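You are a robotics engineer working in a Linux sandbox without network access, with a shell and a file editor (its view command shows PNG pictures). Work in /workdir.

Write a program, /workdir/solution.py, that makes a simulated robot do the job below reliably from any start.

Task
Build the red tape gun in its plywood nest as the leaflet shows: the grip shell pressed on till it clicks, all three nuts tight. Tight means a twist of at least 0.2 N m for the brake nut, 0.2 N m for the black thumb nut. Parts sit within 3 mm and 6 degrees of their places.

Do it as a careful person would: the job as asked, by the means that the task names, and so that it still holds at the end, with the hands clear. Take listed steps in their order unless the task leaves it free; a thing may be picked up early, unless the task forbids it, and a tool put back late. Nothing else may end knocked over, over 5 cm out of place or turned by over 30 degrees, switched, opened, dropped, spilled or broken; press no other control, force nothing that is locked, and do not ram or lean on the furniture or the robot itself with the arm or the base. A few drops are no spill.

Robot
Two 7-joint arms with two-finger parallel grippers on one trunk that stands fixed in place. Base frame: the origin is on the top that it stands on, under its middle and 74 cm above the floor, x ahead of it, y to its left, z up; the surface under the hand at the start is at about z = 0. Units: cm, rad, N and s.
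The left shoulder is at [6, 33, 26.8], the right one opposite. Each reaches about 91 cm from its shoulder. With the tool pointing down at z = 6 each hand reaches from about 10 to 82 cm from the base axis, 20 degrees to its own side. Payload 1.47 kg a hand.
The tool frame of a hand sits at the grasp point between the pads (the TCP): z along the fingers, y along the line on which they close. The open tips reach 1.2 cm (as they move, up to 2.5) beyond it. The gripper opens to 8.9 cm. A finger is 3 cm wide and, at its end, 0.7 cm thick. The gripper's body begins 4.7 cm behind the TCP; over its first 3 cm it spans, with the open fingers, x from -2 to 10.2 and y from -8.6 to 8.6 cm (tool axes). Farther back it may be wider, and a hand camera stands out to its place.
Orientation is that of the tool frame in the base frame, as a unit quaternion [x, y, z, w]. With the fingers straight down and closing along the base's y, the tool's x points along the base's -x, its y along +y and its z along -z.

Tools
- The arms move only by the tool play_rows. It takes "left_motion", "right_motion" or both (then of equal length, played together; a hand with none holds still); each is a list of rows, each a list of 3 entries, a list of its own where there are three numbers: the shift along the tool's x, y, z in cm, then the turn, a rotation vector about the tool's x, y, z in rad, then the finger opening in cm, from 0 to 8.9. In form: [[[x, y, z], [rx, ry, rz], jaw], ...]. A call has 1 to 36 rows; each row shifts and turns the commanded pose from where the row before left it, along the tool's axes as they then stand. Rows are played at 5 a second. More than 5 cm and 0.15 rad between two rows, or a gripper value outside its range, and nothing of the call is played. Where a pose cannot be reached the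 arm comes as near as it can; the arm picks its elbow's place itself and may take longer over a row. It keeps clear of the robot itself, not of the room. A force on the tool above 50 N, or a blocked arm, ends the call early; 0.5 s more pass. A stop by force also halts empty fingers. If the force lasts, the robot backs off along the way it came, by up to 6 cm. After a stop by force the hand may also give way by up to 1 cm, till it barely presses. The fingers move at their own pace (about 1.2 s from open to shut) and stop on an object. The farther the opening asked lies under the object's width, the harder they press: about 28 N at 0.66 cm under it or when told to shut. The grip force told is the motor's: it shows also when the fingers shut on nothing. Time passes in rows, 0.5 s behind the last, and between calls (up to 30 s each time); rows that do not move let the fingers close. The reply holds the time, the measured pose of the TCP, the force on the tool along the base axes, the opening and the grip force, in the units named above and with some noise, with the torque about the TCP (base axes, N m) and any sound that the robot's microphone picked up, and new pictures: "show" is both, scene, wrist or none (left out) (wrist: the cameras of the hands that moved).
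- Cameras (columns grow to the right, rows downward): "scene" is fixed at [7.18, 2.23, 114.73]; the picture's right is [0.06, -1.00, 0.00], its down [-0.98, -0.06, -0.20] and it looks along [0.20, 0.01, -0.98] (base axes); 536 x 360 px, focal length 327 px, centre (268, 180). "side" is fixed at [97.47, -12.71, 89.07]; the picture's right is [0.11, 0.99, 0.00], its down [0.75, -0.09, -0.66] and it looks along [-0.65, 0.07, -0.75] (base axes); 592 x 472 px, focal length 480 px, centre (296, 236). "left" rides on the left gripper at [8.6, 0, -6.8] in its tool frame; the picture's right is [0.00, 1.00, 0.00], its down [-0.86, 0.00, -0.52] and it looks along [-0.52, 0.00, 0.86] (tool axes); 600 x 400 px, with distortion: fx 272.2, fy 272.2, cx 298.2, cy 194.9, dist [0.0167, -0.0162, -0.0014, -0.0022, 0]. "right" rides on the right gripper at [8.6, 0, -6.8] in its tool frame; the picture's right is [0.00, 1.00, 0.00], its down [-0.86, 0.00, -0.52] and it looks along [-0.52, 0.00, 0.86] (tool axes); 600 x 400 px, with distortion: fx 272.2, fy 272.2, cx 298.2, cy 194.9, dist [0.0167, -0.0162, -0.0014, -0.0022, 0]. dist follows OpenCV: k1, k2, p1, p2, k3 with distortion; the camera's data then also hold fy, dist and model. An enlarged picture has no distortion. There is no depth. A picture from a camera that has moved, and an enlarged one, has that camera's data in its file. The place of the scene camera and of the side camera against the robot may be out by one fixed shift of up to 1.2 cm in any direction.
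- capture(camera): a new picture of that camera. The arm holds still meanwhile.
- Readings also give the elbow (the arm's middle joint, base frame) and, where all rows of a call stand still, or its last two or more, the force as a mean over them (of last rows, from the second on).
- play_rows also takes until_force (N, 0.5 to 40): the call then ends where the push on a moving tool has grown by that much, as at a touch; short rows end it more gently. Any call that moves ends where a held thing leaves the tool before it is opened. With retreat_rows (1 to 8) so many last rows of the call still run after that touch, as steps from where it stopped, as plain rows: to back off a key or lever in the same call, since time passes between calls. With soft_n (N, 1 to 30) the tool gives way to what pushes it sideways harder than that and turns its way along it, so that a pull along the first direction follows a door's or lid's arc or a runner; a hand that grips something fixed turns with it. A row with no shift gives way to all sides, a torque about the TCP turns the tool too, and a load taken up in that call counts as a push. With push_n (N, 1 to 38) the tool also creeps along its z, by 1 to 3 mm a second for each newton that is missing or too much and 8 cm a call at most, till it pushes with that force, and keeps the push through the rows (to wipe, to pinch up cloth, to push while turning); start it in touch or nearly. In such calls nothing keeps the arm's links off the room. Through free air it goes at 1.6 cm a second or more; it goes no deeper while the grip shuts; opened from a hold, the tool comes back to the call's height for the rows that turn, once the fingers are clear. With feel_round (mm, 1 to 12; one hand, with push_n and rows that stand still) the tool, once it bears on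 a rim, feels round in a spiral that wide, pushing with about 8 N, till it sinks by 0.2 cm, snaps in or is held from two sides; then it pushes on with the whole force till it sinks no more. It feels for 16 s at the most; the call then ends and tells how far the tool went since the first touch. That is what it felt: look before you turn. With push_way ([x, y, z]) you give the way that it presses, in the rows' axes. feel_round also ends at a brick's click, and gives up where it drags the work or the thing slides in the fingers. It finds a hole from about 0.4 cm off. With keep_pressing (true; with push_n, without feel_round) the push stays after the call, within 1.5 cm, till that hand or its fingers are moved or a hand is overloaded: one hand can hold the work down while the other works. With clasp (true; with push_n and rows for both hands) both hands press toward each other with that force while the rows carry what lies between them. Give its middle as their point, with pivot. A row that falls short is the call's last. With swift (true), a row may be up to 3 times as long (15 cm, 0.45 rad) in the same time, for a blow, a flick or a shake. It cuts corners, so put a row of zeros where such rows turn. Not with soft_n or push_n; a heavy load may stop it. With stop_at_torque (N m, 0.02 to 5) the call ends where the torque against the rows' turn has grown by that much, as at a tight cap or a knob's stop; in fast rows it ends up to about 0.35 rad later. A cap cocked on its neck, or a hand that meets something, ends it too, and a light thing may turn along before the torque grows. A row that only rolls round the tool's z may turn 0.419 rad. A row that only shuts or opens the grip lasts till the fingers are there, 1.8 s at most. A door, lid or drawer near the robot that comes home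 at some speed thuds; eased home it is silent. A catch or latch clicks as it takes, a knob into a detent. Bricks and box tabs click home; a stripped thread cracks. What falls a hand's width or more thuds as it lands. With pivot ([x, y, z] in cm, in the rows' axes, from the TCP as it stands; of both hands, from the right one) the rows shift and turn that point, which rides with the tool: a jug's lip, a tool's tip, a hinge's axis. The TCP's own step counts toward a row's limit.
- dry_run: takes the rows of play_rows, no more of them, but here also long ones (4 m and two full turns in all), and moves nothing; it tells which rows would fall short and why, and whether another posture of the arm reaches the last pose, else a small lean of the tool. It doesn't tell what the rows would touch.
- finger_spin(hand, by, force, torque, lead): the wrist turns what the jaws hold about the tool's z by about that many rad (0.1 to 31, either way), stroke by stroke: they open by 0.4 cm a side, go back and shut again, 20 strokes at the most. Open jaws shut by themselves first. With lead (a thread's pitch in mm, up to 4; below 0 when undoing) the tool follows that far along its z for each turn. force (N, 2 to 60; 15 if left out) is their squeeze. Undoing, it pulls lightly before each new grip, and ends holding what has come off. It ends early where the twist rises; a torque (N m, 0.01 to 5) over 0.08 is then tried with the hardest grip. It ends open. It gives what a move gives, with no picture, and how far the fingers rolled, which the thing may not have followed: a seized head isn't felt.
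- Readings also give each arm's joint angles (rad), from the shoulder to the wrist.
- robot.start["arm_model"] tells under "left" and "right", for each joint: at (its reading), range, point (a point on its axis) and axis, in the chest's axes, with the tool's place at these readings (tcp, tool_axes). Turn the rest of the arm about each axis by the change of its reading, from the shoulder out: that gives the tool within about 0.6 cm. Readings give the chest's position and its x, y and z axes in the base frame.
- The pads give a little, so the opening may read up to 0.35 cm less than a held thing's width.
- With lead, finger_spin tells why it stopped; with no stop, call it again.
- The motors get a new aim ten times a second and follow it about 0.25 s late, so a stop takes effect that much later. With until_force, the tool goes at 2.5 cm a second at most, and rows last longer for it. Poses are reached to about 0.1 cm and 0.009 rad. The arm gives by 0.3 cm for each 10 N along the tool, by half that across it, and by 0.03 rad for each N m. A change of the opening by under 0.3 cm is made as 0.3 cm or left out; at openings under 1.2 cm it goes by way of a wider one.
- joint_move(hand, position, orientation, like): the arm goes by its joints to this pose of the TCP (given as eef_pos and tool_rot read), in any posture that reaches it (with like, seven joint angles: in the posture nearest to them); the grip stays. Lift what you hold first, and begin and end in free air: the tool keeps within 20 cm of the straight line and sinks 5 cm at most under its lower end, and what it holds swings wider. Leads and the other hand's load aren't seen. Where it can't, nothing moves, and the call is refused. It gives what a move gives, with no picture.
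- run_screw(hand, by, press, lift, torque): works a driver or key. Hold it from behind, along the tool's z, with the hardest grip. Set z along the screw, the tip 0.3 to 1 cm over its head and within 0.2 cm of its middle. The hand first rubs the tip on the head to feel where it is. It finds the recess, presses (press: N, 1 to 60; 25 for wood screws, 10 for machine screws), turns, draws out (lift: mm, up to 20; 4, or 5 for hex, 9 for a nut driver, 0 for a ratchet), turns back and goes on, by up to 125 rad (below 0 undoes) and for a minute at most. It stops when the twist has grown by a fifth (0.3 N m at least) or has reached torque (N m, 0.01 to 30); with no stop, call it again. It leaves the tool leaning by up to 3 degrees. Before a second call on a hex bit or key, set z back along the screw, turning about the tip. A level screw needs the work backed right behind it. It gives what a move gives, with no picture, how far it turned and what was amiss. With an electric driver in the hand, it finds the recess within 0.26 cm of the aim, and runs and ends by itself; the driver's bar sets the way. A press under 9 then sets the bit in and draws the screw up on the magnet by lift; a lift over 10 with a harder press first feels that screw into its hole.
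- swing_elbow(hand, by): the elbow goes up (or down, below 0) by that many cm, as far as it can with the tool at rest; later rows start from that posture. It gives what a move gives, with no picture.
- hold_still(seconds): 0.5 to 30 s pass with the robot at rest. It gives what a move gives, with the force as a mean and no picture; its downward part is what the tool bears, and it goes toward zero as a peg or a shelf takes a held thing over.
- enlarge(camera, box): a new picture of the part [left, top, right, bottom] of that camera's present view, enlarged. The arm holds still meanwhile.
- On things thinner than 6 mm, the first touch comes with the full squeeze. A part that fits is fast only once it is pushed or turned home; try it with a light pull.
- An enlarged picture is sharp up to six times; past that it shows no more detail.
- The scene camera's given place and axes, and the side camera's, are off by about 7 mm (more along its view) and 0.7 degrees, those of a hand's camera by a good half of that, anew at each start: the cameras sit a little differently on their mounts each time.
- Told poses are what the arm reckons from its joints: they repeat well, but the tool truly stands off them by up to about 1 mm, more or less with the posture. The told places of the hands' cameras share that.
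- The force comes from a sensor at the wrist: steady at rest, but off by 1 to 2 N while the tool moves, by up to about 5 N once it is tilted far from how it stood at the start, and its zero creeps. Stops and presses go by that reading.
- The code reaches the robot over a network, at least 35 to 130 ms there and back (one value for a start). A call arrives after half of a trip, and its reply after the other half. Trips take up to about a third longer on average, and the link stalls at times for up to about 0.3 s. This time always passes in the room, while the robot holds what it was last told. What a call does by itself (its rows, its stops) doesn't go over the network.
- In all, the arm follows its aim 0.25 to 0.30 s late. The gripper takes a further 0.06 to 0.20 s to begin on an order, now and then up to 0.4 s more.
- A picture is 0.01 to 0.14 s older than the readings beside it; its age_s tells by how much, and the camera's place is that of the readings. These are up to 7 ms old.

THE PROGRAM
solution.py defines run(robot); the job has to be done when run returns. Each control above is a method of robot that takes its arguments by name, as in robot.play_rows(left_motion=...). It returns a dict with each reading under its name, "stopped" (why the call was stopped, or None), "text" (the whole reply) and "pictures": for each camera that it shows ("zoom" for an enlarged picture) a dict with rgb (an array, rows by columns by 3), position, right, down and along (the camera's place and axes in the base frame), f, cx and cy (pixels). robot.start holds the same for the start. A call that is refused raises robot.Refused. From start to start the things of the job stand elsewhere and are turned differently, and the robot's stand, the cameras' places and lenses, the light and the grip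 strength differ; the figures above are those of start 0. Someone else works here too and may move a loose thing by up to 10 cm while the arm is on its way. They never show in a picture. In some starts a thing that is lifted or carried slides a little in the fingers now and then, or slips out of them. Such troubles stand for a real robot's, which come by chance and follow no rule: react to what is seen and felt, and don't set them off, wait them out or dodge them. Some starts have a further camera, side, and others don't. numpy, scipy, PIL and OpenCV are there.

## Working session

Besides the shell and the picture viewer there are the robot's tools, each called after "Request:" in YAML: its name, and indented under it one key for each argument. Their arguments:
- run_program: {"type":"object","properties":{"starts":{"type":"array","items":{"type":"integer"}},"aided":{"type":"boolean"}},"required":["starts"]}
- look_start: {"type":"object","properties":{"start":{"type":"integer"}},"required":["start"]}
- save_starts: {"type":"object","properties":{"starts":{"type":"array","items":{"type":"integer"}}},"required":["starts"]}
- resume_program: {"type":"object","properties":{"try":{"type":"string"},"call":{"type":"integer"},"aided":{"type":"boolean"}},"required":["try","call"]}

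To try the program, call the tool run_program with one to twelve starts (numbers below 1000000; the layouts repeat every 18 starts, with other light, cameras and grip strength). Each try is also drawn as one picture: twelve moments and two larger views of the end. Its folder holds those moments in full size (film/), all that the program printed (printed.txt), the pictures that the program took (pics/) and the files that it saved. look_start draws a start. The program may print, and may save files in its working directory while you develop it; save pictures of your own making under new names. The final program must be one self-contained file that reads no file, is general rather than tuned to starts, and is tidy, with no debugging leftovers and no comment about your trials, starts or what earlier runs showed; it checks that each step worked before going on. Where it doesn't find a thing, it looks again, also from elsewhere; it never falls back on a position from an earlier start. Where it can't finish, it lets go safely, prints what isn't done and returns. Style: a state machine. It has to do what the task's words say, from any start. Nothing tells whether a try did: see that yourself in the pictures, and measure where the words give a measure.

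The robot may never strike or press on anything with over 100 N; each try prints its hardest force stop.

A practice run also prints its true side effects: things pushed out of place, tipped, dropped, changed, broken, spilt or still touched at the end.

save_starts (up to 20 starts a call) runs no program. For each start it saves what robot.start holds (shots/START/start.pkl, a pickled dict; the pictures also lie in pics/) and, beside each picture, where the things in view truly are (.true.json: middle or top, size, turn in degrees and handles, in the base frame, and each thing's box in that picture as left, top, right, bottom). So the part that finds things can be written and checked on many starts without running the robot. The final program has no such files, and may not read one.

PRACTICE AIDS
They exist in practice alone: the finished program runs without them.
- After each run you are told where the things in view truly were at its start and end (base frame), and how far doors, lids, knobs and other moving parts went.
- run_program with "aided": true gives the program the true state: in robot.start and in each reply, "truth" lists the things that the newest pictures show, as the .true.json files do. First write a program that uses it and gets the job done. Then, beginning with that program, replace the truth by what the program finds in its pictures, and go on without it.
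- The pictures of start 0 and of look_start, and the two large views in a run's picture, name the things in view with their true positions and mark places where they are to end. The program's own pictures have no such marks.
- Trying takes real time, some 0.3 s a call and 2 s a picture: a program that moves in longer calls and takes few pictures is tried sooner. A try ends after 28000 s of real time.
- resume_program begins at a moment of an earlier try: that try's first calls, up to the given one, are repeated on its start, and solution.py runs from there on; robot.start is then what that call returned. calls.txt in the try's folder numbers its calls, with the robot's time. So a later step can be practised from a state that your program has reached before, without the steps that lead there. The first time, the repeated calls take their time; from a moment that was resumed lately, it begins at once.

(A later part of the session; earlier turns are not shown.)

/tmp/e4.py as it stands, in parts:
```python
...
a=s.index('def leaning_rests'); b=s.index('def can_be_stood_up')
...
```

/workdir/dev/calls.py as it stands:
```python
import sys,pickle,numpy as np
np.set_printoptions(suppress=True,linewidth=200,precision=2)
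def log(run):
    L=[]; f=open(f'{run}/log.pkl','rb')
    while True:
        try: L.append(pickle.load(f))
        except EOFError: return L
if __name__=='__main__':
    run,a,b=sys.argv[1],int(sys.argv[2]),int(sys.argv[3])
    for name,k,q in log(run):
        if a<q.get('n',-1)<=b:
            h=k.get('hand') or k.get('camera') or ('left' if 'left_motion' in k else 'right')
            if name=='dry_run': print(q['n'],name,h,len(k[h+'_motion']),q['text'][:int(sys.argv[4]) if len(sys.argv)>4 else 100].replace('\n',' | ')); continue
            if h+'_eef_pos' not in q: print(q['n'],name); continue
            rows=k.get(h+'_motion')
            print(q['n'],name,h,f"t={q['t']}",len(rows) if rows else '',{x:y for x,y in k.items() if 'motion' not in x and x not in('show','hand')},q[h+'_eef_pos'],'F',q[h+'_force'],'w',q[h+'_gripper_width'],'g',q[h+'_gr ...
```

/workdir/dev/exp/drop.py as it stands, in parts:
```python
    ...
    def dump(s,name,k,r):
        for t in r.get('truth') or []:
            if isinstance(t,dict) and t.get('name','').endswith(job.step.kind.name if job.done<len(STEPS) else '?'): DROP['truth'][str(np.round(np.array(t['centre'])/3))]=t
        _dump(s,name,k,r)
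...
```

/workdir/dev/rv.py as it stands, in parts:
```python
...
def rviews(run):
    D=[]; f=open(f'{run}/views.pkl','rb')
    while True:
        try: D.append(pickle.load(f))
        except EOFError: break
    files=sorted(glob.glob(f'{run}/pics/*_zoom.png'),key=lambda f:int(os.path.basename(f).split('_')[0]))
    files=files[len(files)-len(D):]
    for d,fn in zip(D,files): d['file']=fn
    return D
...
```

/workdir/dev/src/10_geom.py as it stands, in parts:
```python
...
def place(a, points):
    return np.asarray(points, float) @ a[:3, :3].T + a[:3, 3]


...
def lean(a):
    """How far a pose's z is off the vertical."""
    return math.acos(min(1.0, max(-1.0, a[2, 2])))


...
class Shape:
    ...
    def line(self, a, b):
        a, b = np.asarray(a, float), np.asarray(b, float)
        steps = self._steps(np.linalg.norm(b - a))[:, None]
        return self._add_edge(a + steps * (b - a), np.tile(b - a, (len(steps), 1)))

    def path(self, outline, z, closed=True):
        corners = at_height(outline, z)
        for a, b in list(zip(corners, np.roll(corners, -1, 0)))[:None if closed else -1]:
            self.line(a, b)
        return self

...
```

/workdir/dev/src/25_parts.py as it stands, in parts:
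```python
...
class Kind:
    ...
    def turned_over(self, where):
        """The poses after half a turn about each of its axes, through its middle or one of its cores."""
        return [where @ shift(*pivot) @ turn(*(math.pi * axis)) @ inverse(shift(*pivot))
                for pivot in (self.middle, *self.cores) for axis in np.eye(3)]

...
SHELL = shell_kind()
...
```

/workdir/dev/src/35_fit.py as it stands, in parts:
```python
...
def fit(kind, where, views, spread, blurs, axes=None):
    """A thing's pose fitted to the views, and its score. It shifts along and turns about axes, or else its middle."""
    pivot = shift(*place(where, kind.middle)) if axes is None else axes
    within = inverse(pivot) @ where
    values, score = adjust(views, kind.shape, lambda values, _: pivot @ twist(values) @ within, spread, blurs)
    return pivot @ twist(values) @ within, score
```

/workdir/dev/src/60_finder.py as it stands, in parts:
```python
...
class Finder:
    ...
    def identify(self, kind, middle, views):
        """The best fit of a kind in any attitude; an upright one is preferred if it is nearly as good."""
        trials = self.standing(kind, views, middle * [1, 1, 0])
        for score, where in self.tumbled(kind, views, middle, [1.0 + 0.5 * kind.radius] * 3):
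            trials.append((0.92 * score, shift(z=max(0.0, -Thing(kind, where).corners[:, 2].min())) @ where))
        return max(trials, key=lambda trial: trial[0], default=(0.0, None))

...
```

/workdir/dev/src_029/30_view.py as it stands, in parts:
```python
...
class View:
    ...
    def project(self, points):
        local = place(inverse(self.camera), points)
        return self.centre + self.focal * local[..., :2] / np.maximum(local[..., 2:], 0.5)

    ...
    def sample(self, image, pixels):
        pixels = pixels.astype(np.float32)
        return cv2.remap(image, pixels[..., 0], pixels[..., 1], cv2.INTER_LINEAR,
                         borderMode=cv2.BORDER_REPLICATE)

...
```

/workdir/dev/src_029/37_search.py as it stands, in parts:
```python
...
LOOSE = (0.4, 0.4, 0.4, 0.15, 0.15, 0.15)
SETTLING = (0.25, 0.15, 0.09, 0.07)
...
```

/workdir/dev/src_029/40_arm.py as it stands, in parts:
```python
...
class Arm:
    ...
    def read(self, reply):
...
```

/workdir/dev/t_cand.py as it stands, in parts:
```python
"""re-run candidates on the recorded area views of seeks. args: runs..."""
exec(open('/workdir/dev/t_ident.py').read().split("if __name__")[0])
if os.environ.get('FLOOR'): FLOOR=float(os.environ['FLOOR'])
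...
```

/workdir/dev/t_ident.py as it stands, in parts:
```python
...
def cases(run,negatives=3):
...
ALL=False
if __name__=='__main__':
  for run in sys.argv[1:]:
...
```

View /tmp/a.png

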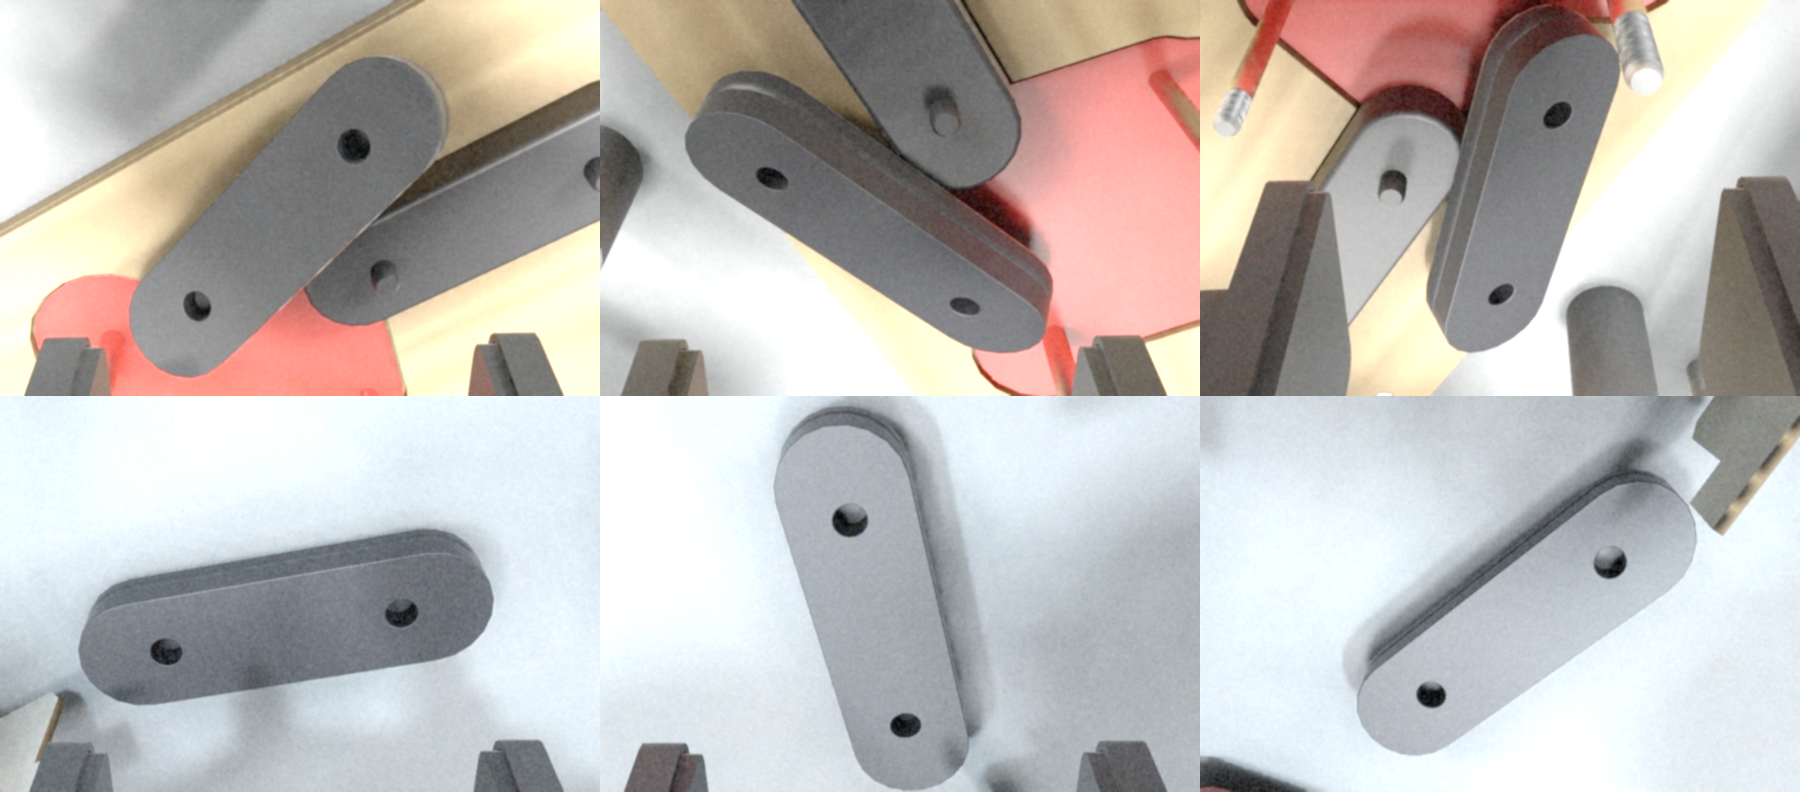

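```bash
cd /workdir; python - <<'EOF'
exec(open('/workdir/dev/t_ident.py').read().replace("if __name__=='__main__':","if 0:"))
import pickle
rows=[]; ALLC=[]
for run in sorted(glob.glob('runs/02[4-9]_*')):
    if not os.path.exists(run+'/views.pkl') or 'runs/027' in run: continue
    for j,kind,middle,views,t,old,v in cases(run):
        if kind is SHELL and (t or old>0.6):
            s,w=j.finder.identify(kind,middle,views); tilt=t['tilt'] if t else 180
            if abs(math.degrees(lean(w))-tilt)>60: w=kind.turned_over(w)[0]
            w=fit(kind,w,views,LOOSE,SETTLING)[0]; ALLC.append((run,v,w,tilt))
            if tilt<3 and len(rows)<8:
                xs,ys=np.meshgrid(np.arange(-6,6,0.02),np.arange(-1.8,1.8,0.02)); P=place(w,np.dstack([xs,ys,np.full_like(xs,1.8)]))
                im=views[0].sample(views[0].rgb,views[0].project(P)); im=np.clip(255*(im/np.percentile(im[40:140,100:500],95)/1.3),0,255).astype(np.uint8)
                for x in range(-5,6): cv2.line(im,(300+50*x,0),(300+50*x,14),(0,255,0))
                for y in (-1,0,1): cv2.line(im,(0,90+50*y),(30,90+50*y),(0,255,0))
                rows.append(im[:180,:600,::-1])
pickle.dump(ALLC,open('/workdir/dev/shellcases.pkl','wb')); print(len(ALLC))
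cv2.imwrite('/tmp/a.png',cv2.resize(np.hstack([np.vstack(rows[:4]),np.vstack(rows[4:8])]),None,fx=1.3,fy=1.3))
EOF
```

```text
33
```

View /tmp/a.png

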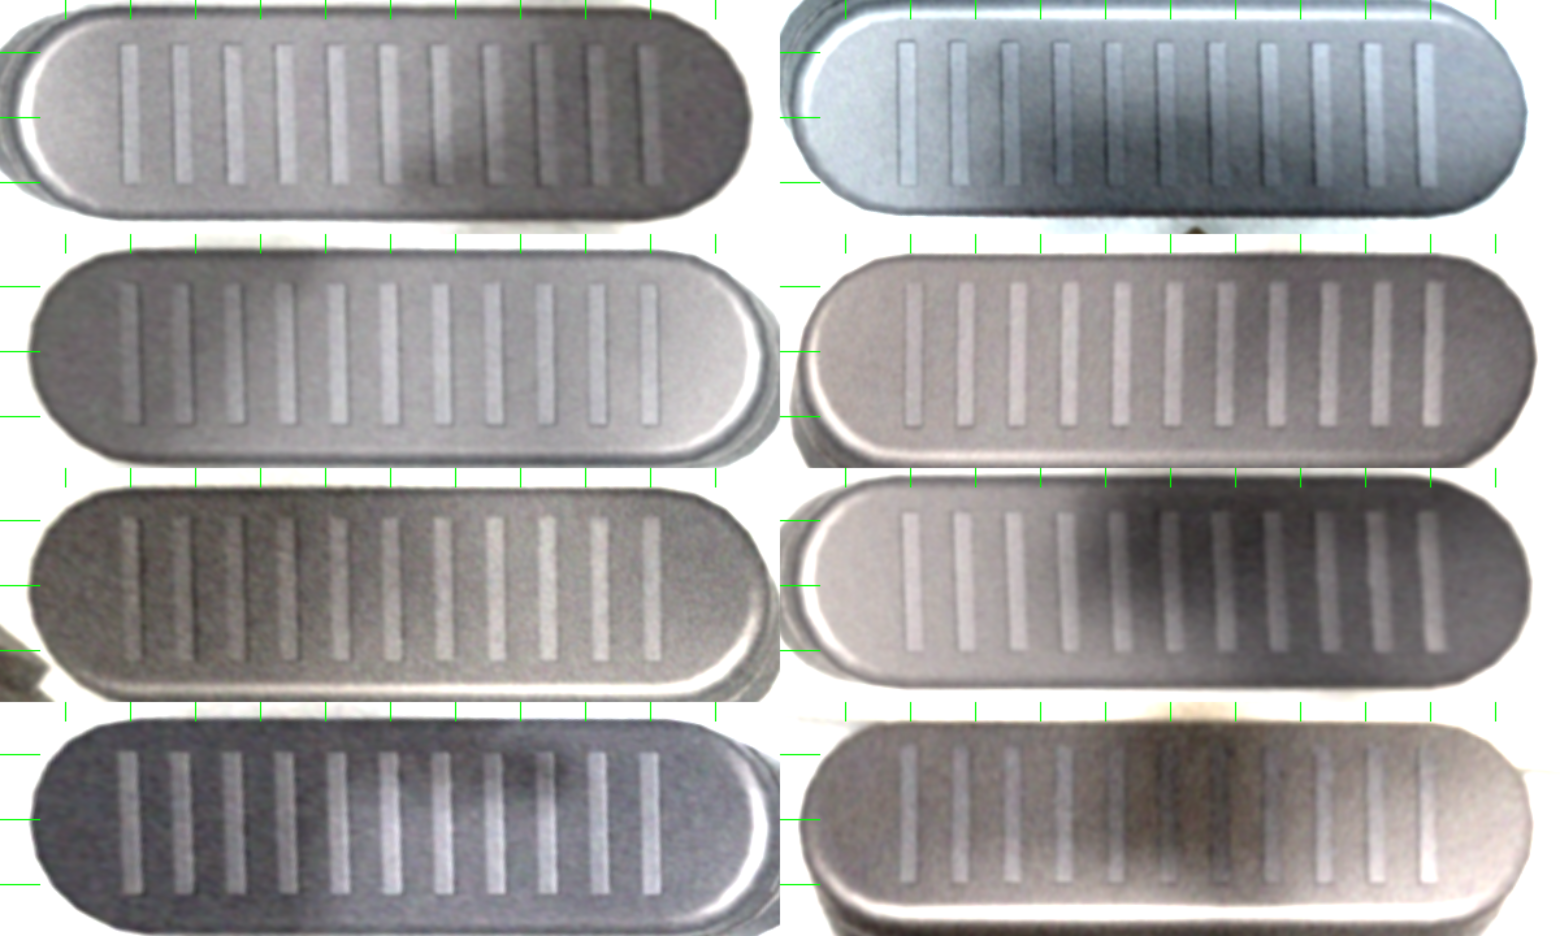

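```bash
cd /workdir; ls dev dev/src; wc -l dev/src/*.py; cat dev/src/25_parts.py
```

```text
dev:
big.pkl
brief.sh
build.py
calls.py
cams9.pkl
exp
guide_pose.pkl
kin_test.py
lib.py
logger.py
m_frame.py
m_frame2.py
m_frame3.py
m_frame4.py
m_p2.py
m_parts.py
mains
meas.py
mont.py
pio.py
poses.pkl
rv.py
shellcases.pkl
show_views.py
src
src_016
src_019
src_023
src_024
src_025
src_026
src_028
src_029
stats.py
sub.py
sv.py
t_big.py
t_cand.py
t_chain.py
t_corner.py
t_down.py
t_drag.py
t_drop.py
t_follow.py
t_frame.py
t_guide.py
t_hand.py
t_ident.py
t_insp.py
t_lean.py
t_parts.py
t_plan.py
t_rank.py
t_rank2.py
t_seed.py
t_shell.py
t_shell2.py
t_slides.py
t_stats.py
t_sum.py
t_tumble.py
t_why.py
truth.py
x0.py
xf.npy
xf2.npy

dev/src:
10_geom.py
20_frame.py
25_parts.py
30_view.py
35_fit.py
37_search.py
40_arm.py
50_bench.py
55_grasp.py
60_finder.py
70_job.py
   227 dev/src/10_geom.py
    47 dev/src/20_frame.py
   273 dev/src/25_parts.py
   167 dev/src/30_view.py
    38 dev/src/35_fit.py
   171 dev/src/37_search.py
   213 dev/src/40_arm.py
   175 dev/src/50_bench.py
   213 dev/src/55_grasp.py
   246 dev/src/60_finder.py
   558 dev/src/70_job.py
  2328 total


# ---------------------------------------------------------------- the parts
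# A part's origin is the middle of its (first) hole on its underside; z is up when it is fitted.

UPRIGHT, ON_SIDE, UPSIDE_DOWN = pose(), turn(x=math.pi / 2), turn(x=math.pi)
THIN = 0.5


@dataclass(eq=False)
class Grip:
    """A way to pinch a part: the tool's axes at the point between the pads, and how far the tips go past it.

    The pads bear on the stretch bearing of the z of these axes, at places stagger apart along x, and may sit
    up to slack off. play is how much wider the fingers come. A grip that is not exact only serves to move the part.
    It is of no use while its z points more steeply up than the sine most_upward.
    """
    axes: np.ndarray
    width: float
    depth: float
    bearing: tuple
    stagger: float = 0.0
    slack: float = 1.0
    play: float = 1.2
    exact: bool = True
    most_upward: float = 2.0


@dataclass
class Colour:
    """Bounds of the hue, the saturation, the brightness, and the share of a thing that has this colour.

    A faint colour is hard to judge in a view with little of the grey table in it.
    """
    hue: tuple = (-9.0, 9.0)
    saturation: tuple = (-1.0, 9.0)
    brightness: tuple = (-9.0, 9.0)
    share: tuple = (0.4, 1.0)
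    is_faint: bool = False

    def likeness(self, view):
        result = 1.0
        for tint, (low, high) in zip(view.tints, (self.hue, self.saturation, self.brightness)):
            result = result * np.clip(0.5 + np.minimum(tint - low, high - tint) / 0.15, 0.0, 1.0)
        return result


RED = Colour((-0.8, -0.25), (0.3, 9.0))
GREEN = Colour((0.8, 2.4), (0.18, 9.0))
BLUE = Colour((2.8, 3.9), (0.15, 9.0), share=(0.1, 1.0))
YELLOW = Colour((0.2, 0.55), (0.75, 9.0), share=(0.62, 1.0))
BRASS_CORE = Colour((0.2, 0.55), (0.7, 9.0), share=(0.04, 0.6))
WOOD = Colour((-0.05, 0.3), (0.33, 0.75))
CREAM = Colour((-0.15, 0.45), (0.05, 0.33), share=(0.3, 1.0), is_faint=True)
ANY_COLOUR = Colour()
BLACK = Colour(saturation=(-1.0, 0.3), brightness=(-9.0, -0.2))


@dataclass(eq=False)
class Kind:
    """A kind of thing.

    It looks the same after a turn by period about its z (0: after any turn), and upside down if two_way.
    perch is the height of the rest it is supplied on.
    clarity is the score that a right fit in a close view usually gets.
    cores are the middles of those of its pieces that look the same after half a turn.
    """
    name: str
    shape: Shape
    colour: Colour = None
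    period: float = FULL_TURN
    grips: tuple = ()
    two_way: bool = False
    perch: float = 0.0
    clarity: float = 0.6
    cores: tuple = ()

    def __post_init__(self):
        low, high = self.shape.corners.min(0), self.shape.corners.max(0)
        self.middle = (low + high) / 2
        self.radius = float(np.linalg.norm(self.shape.corners - self.middle, axis=1).max())

    def turned_over(self, where):
        """The poses after half a turn about each of its axes, through its middle or one of its cores."""
        return [where @ shift(*pivot) @ turn(*(math.pi * axis)) @ inverse(shift(*pivot))
                for pivot in (self.middle, *self.cores) for axis in np.eye(3)]

    def resting(self, attitude=UPRIGHT, floor=0.0):
        """The pose in this attitude with the middle over the origin and the foot on the floor."""
        where = pose(attitude[:3, :3]) @ shift(*-self.middle)
        return shift(z=floor - place(where, self.shape.corners)[:, 2].min()) @ where


@dataclass(eq=False)
class Thing:
    kind: Kind
    where: np.ndarray

    @property
    def centre(self):
        return place(self.where, self.kind.middle)

    @property
    def corners(self):
        return place(self.where, self.kind.shape.corners)


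def grip_on(spot, across, width, heights, **more):
    """A grip from above; heights are the two ends of the side that it bears on, and where the tips go."""
    low, high, tips = heights
    across, middle = unit([*across, 0.0]), (max(low, tips) + high) / 2
    axes = pose(np.c_[np.cross(UP, across), across, -UP], (*spot, middle))
    return Grip(axes, width, middle - tips, (middle - high, middle - low), **more)


def grips_round(width, heights, offset=0.0, **more):
    """Grips from every side of a round part, offset from its axis where they take its wall."""
    return tuple(grip_on(offset * way, way, width, heights, **more) for way in ring((0, 0), 1.0, 24))


def grips_across(spot, way, width, heights, **more):
    return tuple(grip_on(spot, side * np.array(way), width, heights, **more) for side in (1, -1))


def grips_by_ends(radius, height, spot=(0.0, 0.0)):
    """Grips on the top and the underside of a part that lies on its side."""
    return tuple(Grip(shift(*spot, height / 2) @ side, height, radius, (-radius, radius), exact=False)
                 for side in (ON_SIDE, inverse(ON_SIDE)))


def tube_kind(name, colour, radius, hole, height, grips, **more):
    shape = Shape(min(0.2, radius / 4)).cylinder((0, 0), radius, 0.0, height)
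    shape.circle((0, 0), hole, height).circle((0, 0), hole, 0.0)
    if height > THIN:
        grips += grips_by_ends(radius, height)
    return Kind(name, shape, colour, 0.0, grips, two_way=True, **more)


def nut_kind(name, colour, hole):
    outward = ring((0, 0), 1.0, 72)
    lobes = 0.07 * np.cos(np.arange(72) * FULL_TURN / 6)[:, None] * outward
    shape = Shape(0.12).path(1.19 * outward + lobes, 1.5).path(1.25 * outward + lobes, 0.34)
    shape.block(ring((0, 0), 1.17), 0.34, 1.48).block(ring((0, 0), 0.75, 8), 0.0, 0.34)
    shape.circle((0, 0), 0.75, 1.5).circle((0, 0), hole, 1.5)
    shape.circle((0, 0), 0.75, 0.0).circle((0, 0), hole, 0.0)
    grips = grips_round(2.58, (0.34, 1.5, 0.25)) + grips_by_ends(0.75, 1.5)
    return Kind(name, shape, colour, FULL_TURN / 12, grips)


def blade_kind(name, colour, span, bend, tip):
    """Two tubes, span apart and joined by a web, with a bent tail on the second."""
    height, shape = 5.0, Shape(0.15)
    for centre in ((0, 0), (span, 0)):
        shape.cylinder(centre, 0.55, 0.0, height).circle(centre, 0.25, height).circle(centre, 0.25, 0.0)
    root = np.array([span, 0]) + 0.53 * unit(np.subtract(bend, (span, 0)))
    for wall in (strip((0.53, 0), (span - 0.53, 0), 0.25), strip(root, bend, 0.17), strip(bend, tip, 0.17)):
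        shape.block(wall, 0.0, height)
        for z in (0.0, height):
            shape.path(wall[:2], z, closed=False).path(wall[2:], z, closed=False)
    shape.rod(tip, 0.085, 0.0, height)
    grips = grips_across((span / 2, 0), (0, 1), 1.1, (0.0, height, 3.0), slack=1.35 - span / 2)
    for angle, heights in itertools.product(np.arange(-3, 4) * 0.2, ((0.0, height, 2.2), (0.0, 3.6, 0.6))):
        ways = turn(z=angle)[:2, :2]
        along, aside = tip @ ways
        if abs(aside) < 1.3:
            grips += grips_across(ways @ ((along - 0.47) / 2, aside / 2), ways[:, 0], along + 0.63, heights,
                                  stagger=aside, exact=False)
    grips += grips_by_ends(0.55, height, (span / 2, 0))
    return Kind(name, shape, colour, FULL_TURN, grips, cores=((span / 2, 0.0, height / 2),))


def shell_kind():
    rim, foot, body, crown = (stadium(4.125, *more)[::-1, ::-1] for more in ((1.3, 13), (1.7, 13), (1.66,), (1.3,)))
    shape = Shape(0.25).rounded_rim(rim, 1.4, 0.4).path(foot, 0.0).block(body, 0.03, 1.4).block(crown, 1.4, 1.76)
    shape.circle((STUD_SPAN, 0), 0.4, 0.0).circle((-STUD_SPAN, 0), 0.4, 0.0)
    grips = ()
    for spot in ((0.0, 0.0), (2.0, 0.0), (-2.0, 0.0), (3.7, 0.0), (-3.7, 0.0)):
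        grips += grips_across(spot, (0, 1), 3.4, (0.0, 1.6, 0.4), exact=abs(spot[0]) < 3.0)
        grips += grips_by_ends(1.5, 1.75, spot)
    return Kind("grip shell", shape, BLACK, math.pi, grips, clarity=0.42)


def plate_kind():
    outline = np.array([
        [-3.01, 6.06], [-3.37, 5.92], [-3.68, 5.64], [-3.85, 5.28], [-3.87, 4.76], [-3.45, 2.45], [-2.92, 1.43],
        [-2.52, 0.12], [-2.4, -1.31], [-2.52, -2.5], [-2.11, -4.8], [-1.95, -5.34], [-1.55, -5.74], [-1.2, -5.87],
        [-0.79, -5.88], [2.39, -5.28], [2.69, -5.17], [3.01, -4.94], [3.26, -4.59], [3.32, -3.97], [2.56, 2.55],
        [2.38, 3.12], [1.91, 3.59], [-2.47, 6.04], [-2.68, 6.08]])
    shape = Shape(0.2).path(outline, 0.3)
    for hole, radius in ((POSTS[0], 0.36), (POSTS[1], 0.36), (ROLLER_PIN, 0.39)):
        shape.circle(np.subtract(hole, ROLLER_PIN), radius, 0.3)
    shape.block(outline[[0, 3, 5, 6, 20, 22]], 0.0, 0.28).block(outline[[6, 8, 11, 14, 17, 19, 20]], 0.0, 0.28)
    grips = grips_across((0.2, -0.3), (0.993, 0.116), 5.4, (0.0, 0.3, -0.35), slack=0.0)
    grips += grips_across((0.275, -2.17), (0.993, 0.116), 5.6, (0.0, 0.3, -0.35), exact=False)
    return Kind("side plate", shape, RED, FULL_TURN, grips, perch=1.2)


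def hub_kind():
    shape = Shape(0.25).circle((0, 0), 4.3, 0.15).block(ring((0, 0), 4.3), 0.0, 0.13)
    shape.cylinder((0, 0), 3.66, 0.15, 2.95).circle((0, 0), 3.52, 2.95)
    shape.circle((0, 0), 1.1, 4.0).circle((0, 0), 0.45, 4.0).rod((0, 0), 1.1, 3.0, 4.0)
    shape.block(ring((0, 0), 1.1), 2.95, 4.0)
    shape.circle((0, 0), 0.45, 0.0)
    grips = grips_round(2.2, (3.0, 4.0, 3.15), slack=0.0) + grips_round(7.32, (0.15, 2.95, 1.6), slack=0.0)
    grips += tuple(Grip(turn(z=spin), 8.6, 1.5, (0.0, 0.15), exact=False, most_upward=0.5)
                   for spin in np.arange(24) * FULL_TURN / 24)
    return Kind("tape hub", shape, BLACK, 0.0, grips, clarity=0.42)


def roll_kind():
    height, outer, inner = 4.8, ring((0, 0), 4.6), ring((0, 0), 3.87)
    shape = Shape(0.3).rod((0, 0), 4.6, 0.0, height)
    for radius in (4.6, 4.01, 3.8):
        shape.circle((0, 0), radius, height).circle((0, 0), radius, 0.0)
    for index in range(len(outer)):
        shape.block([inner[index - 1], outer[index - 1], outer[index], inner[index]], 0.0, height)
    grips = grips_round(1.11, (0.0, height, 3.3), offset=4.05, slack=0.0) + grips_by_ends(4.6, height)
    return Kind("tape roll", shape, BLUE, 0.0, grips, two_way=True)


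def board_kind():
    shape = Shape(0.4).path(BOARD_OUTLINE, BOARD_TOP).block(BOARD_OUTLINE, 0.0, BOARD_TOP - 0.02)
    for peg in ((8.7, 6.5), (8.7, 0.5), (8.7, -5.95), (-0.3, 6.0), (1.2, -1.45), (-8.3, 0.1)):
        shape.block(ring(peg, 0.22, 6), BOARD_TOP, 2.4)
    for pedestal, radius, rim in (((-8.3, 6.0), 1.2, 1.8), ((-8.3, -5.75), 0.8, 1.1)):
        shape.block(ring(pedestal, radius, 8), BOARD_TOP, 1.75).circle(pedestal, rim, 2.2)
    return Kind("peg board", shape, WOOD, math.pi)


def plate_rest_kind():
    shape = Shape(0.4).block(rectangle(-0.4, 0.4, -2.55, 2.55), 0.0, 1.15)
    for bar in (rectangle(-3.9, 3.9, 2.55, 3.3), rectangle(-3.9, 3.9, -3.3, -2.55)):
        shape.block(bar, 0.0, 1.15)
    return Kind("plate rest", shape)


def leaflet_kind():
    """The leaflet on its stand; its own y is up and its z runs along its foot."""
    foot, top, half = (0.0, 0.1), (13.9, 26.3), 21.0
    corners = [(*foot, -half), (*foot, half), (*top, half), (*top, -half)]
    shape = Shape(0.8).block([(0.05, 0.0), (19.3, 0.0), (14.0, 26.3)], -half, half)
    for a, b in zip(corners, corners[1:] + corners[:1]):
        shape.line(a, b)
    return Kind("leaflet", shape)


def next_bench_kind():
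    """The space to keep out of on the right of this job's area, from the frame's middle: the next job stands there."""
    shape = Shape(1.0).block(rectangle(-14.0, 6.0, -100.0, -SIDEWAYS - 1.0), 0.0, 8.5)
    return Kind("next bench", shape.block(rectangle(12.0, 34.0, -100.0, -SIDEWAYS - 9.0), 0.0, 27.0))


SIDEWAYS = 49.0
BOARD_OUTLINE, BOARD_TOP = rectangle(-11.75, 11.75, -9.5, 9.5), 1.0
SHELL = shell_kind()
WIPER = blade_kind("tape wiper", GREEN, 1.709, (3.73, -0.24), (6.17, 0.04))
GUIDE = blade_kind("tape guide", ANY_COLOUR, 2.341, (3.39, -0.76), (3.91, -1.73))
ROLLER = tube_kind("rubber roller", ANY_COLOUR, 1.4, 0.35, 5.0, grips_round(2.8, (0.0, 5.0, 3.0), play=1.0))
SLEEVES = [tube_kind("spacer sleeve", CREAM, 0.65, 0.35, 5.2, grips_round(1.3, (0.0, 5.2, 3.2))) for _ in POSTS]
PLATE = plate_kind()
THUMB_NUTS = [nut_kind("black thumb nut", BRASS_CORE, 0.33) for _ in POSTS]
PAD = tube_kind("brake pad", CREAM, 1.8, 0.45, 0.4, grips_round(3.6, (0.0, 0.4, -0.2)), perch=1.8)
HUB = hub_kind()
ROLL = roll_kind()
SPRING = tube_kind("brake spring", ANY_COLOUR, 0.68, 0.52, 1.2, grips_round(1.36, (0.0, 1.2, 0.2)), clarity=0.55)
WASHER = tube_kind("brass washer", YELLOW, 1.1, 0.45, 0.4, grips_round(2.2, (0.0, 0.4, -0.2)), perch=1.8)
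BRAKE_NUT = nut_kind("brake nut", YELLOW, 0.43)
FRAME = Kind("frame", frame_shape(), RED)
NEST = Kind("nest", nest_shape())
BOARD = board_kind()
PLATE_REST = plate_rest_kind()
LEAFLET = leaflet_kind()
NEXT_BENCH = next_bench_kind()
```

```bash
cd /workdir; cat dev/src/35_fit.py; cat /tmp/t_ident_shell.py; cat dev/t_ident.py
```

```text
def adjust(views, shape, locate, spread, blurs, first=0.0):
    """Fit parameters (expected to be zero within spread) to a shape's edges in the views.

    locate(values, index) sets the camera of view index, if that is unknown too, and gives the shape's pose.
    The blurs (cm) tell from round to round how far off an edge may be. The second result is the share of
    the shape's edges that the pictures bear out.
    """
    spread = np.asarray(spread, float)
    values, nudges = first + np.zeros(len(spread)), 1e-5 * np.eye(len(spread))
    trusts = []
    for blur in blurs:
        matches = [Match(view, shape, locate(values, index), 3 * blur) for index, view in enumerate(views)]
        seen = [(index, match) for index, match in enumerate(matches) if len(match.points)]
        slopes = {index: np.array([match.moved(locate(values + nudge, index)) for nudge in nudges]).T / 1e-5
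                  for index, match in seen}
        step = np.zeros(len(spread))
        for _ in range(4):
            normal, pull, trusts = np.diag(spread ** -2), -values / spread ** 2, []
            for index, match in seen:
                moved = slopes[index] @ step
                miss, trust = match.errors(moved, blur)
                weight = trust / max(1.5, blur * match.scale) ** 2
                normal += slopes[index].T @ (weight[:, None] * slopes[index])
                pull += slopes[index].T @ (weight * (miss + moved))
                trusts.extend(trust)
            step = np.linalg.solve(normal, pull)
        values += step
    return values, float(np.sum(trusts)) / (len(trusts) + 15)


def fit(kind, where, views, spread, blurs, axes=None):
    """A thing's pose fitted to the views, and its score. It shifts along and turns about axes, or else its middle."""
    pivot = shift(*place(where, kind.middle)) if axes is None else axes
    within = inverse(pivot) @ where
    values, score = adjust(views, kind.shape, lambda values, _: pivot @ twist(values) @ within, spread, blurs)
    return pivot @ twist(values) @ within, score
"""re-run identify on recorded confirm views. args: runs..."""
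exec(open('/workdir/dev/rv.py').read())
import re,time
from calls import log as rlog
KINDS={k.name:k for k in SEARCH_ORDER[::-1]}
def episodes(run):
    states=[]; out=[]
    for l in open(run+'/out.txt'):
        m=re.match(r'\[(\d+) t=\S+ cpu=\d+\] (\w+)',l)
        if m: states.append((int(m[1]),m[2]))
        m=re.match(r'\s+confirm (.+?) \[(.+?)\] (\S+) (.*) v(\d+) ',l)
        if m: out.append((len(states)-1,m[1],np.array(m[2].split(),float),float(m[3]),int(m[5])))
    return states,out
def truths(L,a,b):
    T={}
    for name,k,q in L:
        if a<=q.get('n',-1)<=b:
            for t in q.get('truth') or []:
                if isinstance(t,dict) and 'centre' in t: T[t['name'],tuple(np.round(np.array(t['centre'])/1.5))]=t
    return list(T.values())
def cases(run,negatives=3):
    states,eps=episodes(run); D=rviews(run); L=rlog(run); seen=set(); neg=0
    for si,name,middle,old,v in eps:
        n,st=states[si]; n2=states[si+1][0] if si+1<len(states) else 99999
        T=[t for t in truths(L,n,n2) if t['name']==name or t['name'].endswith(name)]
        t=min(T,key=lambda t:np.linalg.norm(t['centre'][:2]-middle[:2]),default=None)
        if t and np.linalg.norm(t['centre'][:2]-middle[:2])>3.0: t=None
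        key=(name,tuple(np.round(np.array(t['centre'] if t else middle)/2)))
        if key in seen or (t and t['tilt']<3 and st=='take_stock' and not ALL): continue
        seen.add(key)
        if not t:
            neg+=1
            if neg>negatives: continue
        if st=='take_stock':
            j=rstate(run,*next(s for s in states[si:] if s[1]=='choose_part')); 
            P=[p for p in j.finder.loose if p.kind.name==name]; part=min(P,key=lambda p:np.linalg.norm(p.centre-middle),default=None)
        else: j=rstate(run,n,st); part=j.part
        kind=part.kind if part else KINDS[name]
        if part: j.bench.things.remove(part)
        views=[rview(D,i,j.bench.things) for i in range(v-2,v+1)]
        views=[w for w in views if w.contains(w.project(middle),100)]
        yield j,kind,middle,views,t,old,v
ALL=False
if __name__=='__main__':
  for run in sys.argv[1:]:
    for j,kind,middle,views,t,old,v in cases(run):
        if kind is not SHELL: continue
        t0=time.time(); s,w=j.finder.identify(kind,middle,views)
        err=None if w is None or not t else np.linalg.norm(place(w,kind.middle)-t['centre'])
        print(run[5:],f'v{v}',len(views),kind.name,'TRUE' if t else 'none',t and (t['centre'],t['tilt']),f'old {old} new {s:.2f} rel {s/kind.clarity:.2f}',w is not None and (place(w,kind.middle).round(1).tolist(),round(math.degrees(lean(w)))),f'err {err:.2f}' if err is not None else '',f'{time.time()-t0:.0f}s',flush=True)
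"""re-run identify on recorded confirm views. args: runs..."""
exec(open('/workdir/dev/rv.py').read())
import re,time
from calls import log as rlog
KINDS={k.name:k for k in SEARCH_ORDER[::-1]}
def episodes(run):
    states=[]; out=[]
    for l in open(run+'/out.txt'):
        m=re.match(r'\[(\d+) t=\S+ cpu=\d+\] (\w+)',l)
        if m: states.append((int(m[1]),m[2]))
        m=re.match(r'\s+confirm (.+?) \[(.+?)\] (\S+) (.*) v(\d+) ',l)
        if m: out.append((len(states)-1,m[1],np.array(m[2].split(),float),float(m[3]),int(m[5])))
    return states,out
def truths(L,a,b):
    T={}
    for name,k,q in L:
        if a<=q.get('n',-1)<=b:
            for t in q.get('truth') or []:
                if isinstance(t,dict) and 'centre' in t: T[t['name'],tuple(np.round(np.array(t['centre'])/1.5))]=t
    return list(T.values())
def cases(run,negatives=3):
    states,eps=episodes(run); D=rviews(run); L=rlog(run); seen=set(); neg=0
    for si,name,middle,old,v in eps:
        n,st=states[si]; n2=states[si+1][0] if si+1<len(states) else 99999
        T=[t for t in truths(L,n,n2) if t['name']==name or t['name'].endswith(name)]
        t=min(T,key=lambda t:np.linalg.norm(t['centre'][:2]-middle[:2]),default=None)
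        if t and np.linalg.norm(t['centre'][:2]-middle[:2])>3.0: t=None
        key=(name,tuple(np.round(np.array(t['centre'] if t else middle)/2)))
        if key in seen or (t and t['tilt']<3 and st=='take_stock' and not ALL): continue
        seen.add(key)
        if not t:
            neg+=1
            if neg>negatives: continue
        if st=='take_stock':
            j=rstate(run,*next(s for s in states[si:] if s[1]=='choose_part')); 
            P=[p for p in j.finder.loose if p.kind.name==name]; part=min(P,key=lambda p:np.linalg.norm(p.centre-middle),default=None)
        else: j=rstate(run,n,st); part=j.part
        kind=part.kind if part else KINDS[name]
        if part: j.bench.things.remove(part)
        views=[rview(D,i,j.bench.things) for i in range(v-2,v+1)]
        views=[w for w in views if w.contains(w.project(middle),100)]
        yield j,kind,middle,views,t,old,v
ALL=False
if __name__=='__main__':
  for run in sys.argv[1:]:
    for j,kind,middle,views,t,old,v in cases(run):
        t0=time.time(); s,w=j.finder.identify(kind,middle,views)
        err=None if w is None or not t else np.linalg.norm(place(w,kind.middle)-t['centre'])
        print(run[5:],f'v{v}',len(views),kind.name,'TRUE' if t else 'none',t and (t['centre'],t['tilt']),f'old {old} new {s:.2f} rel {s/kind.clarity:.2f}',w is not None and (place(w,kind.middle).round(1).tolist(),round(math.degrees(lean(w)))),f'err {err:.2f}' if err is not None else '',f'{time.time()-t0:.0f}s',flush=True)
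```

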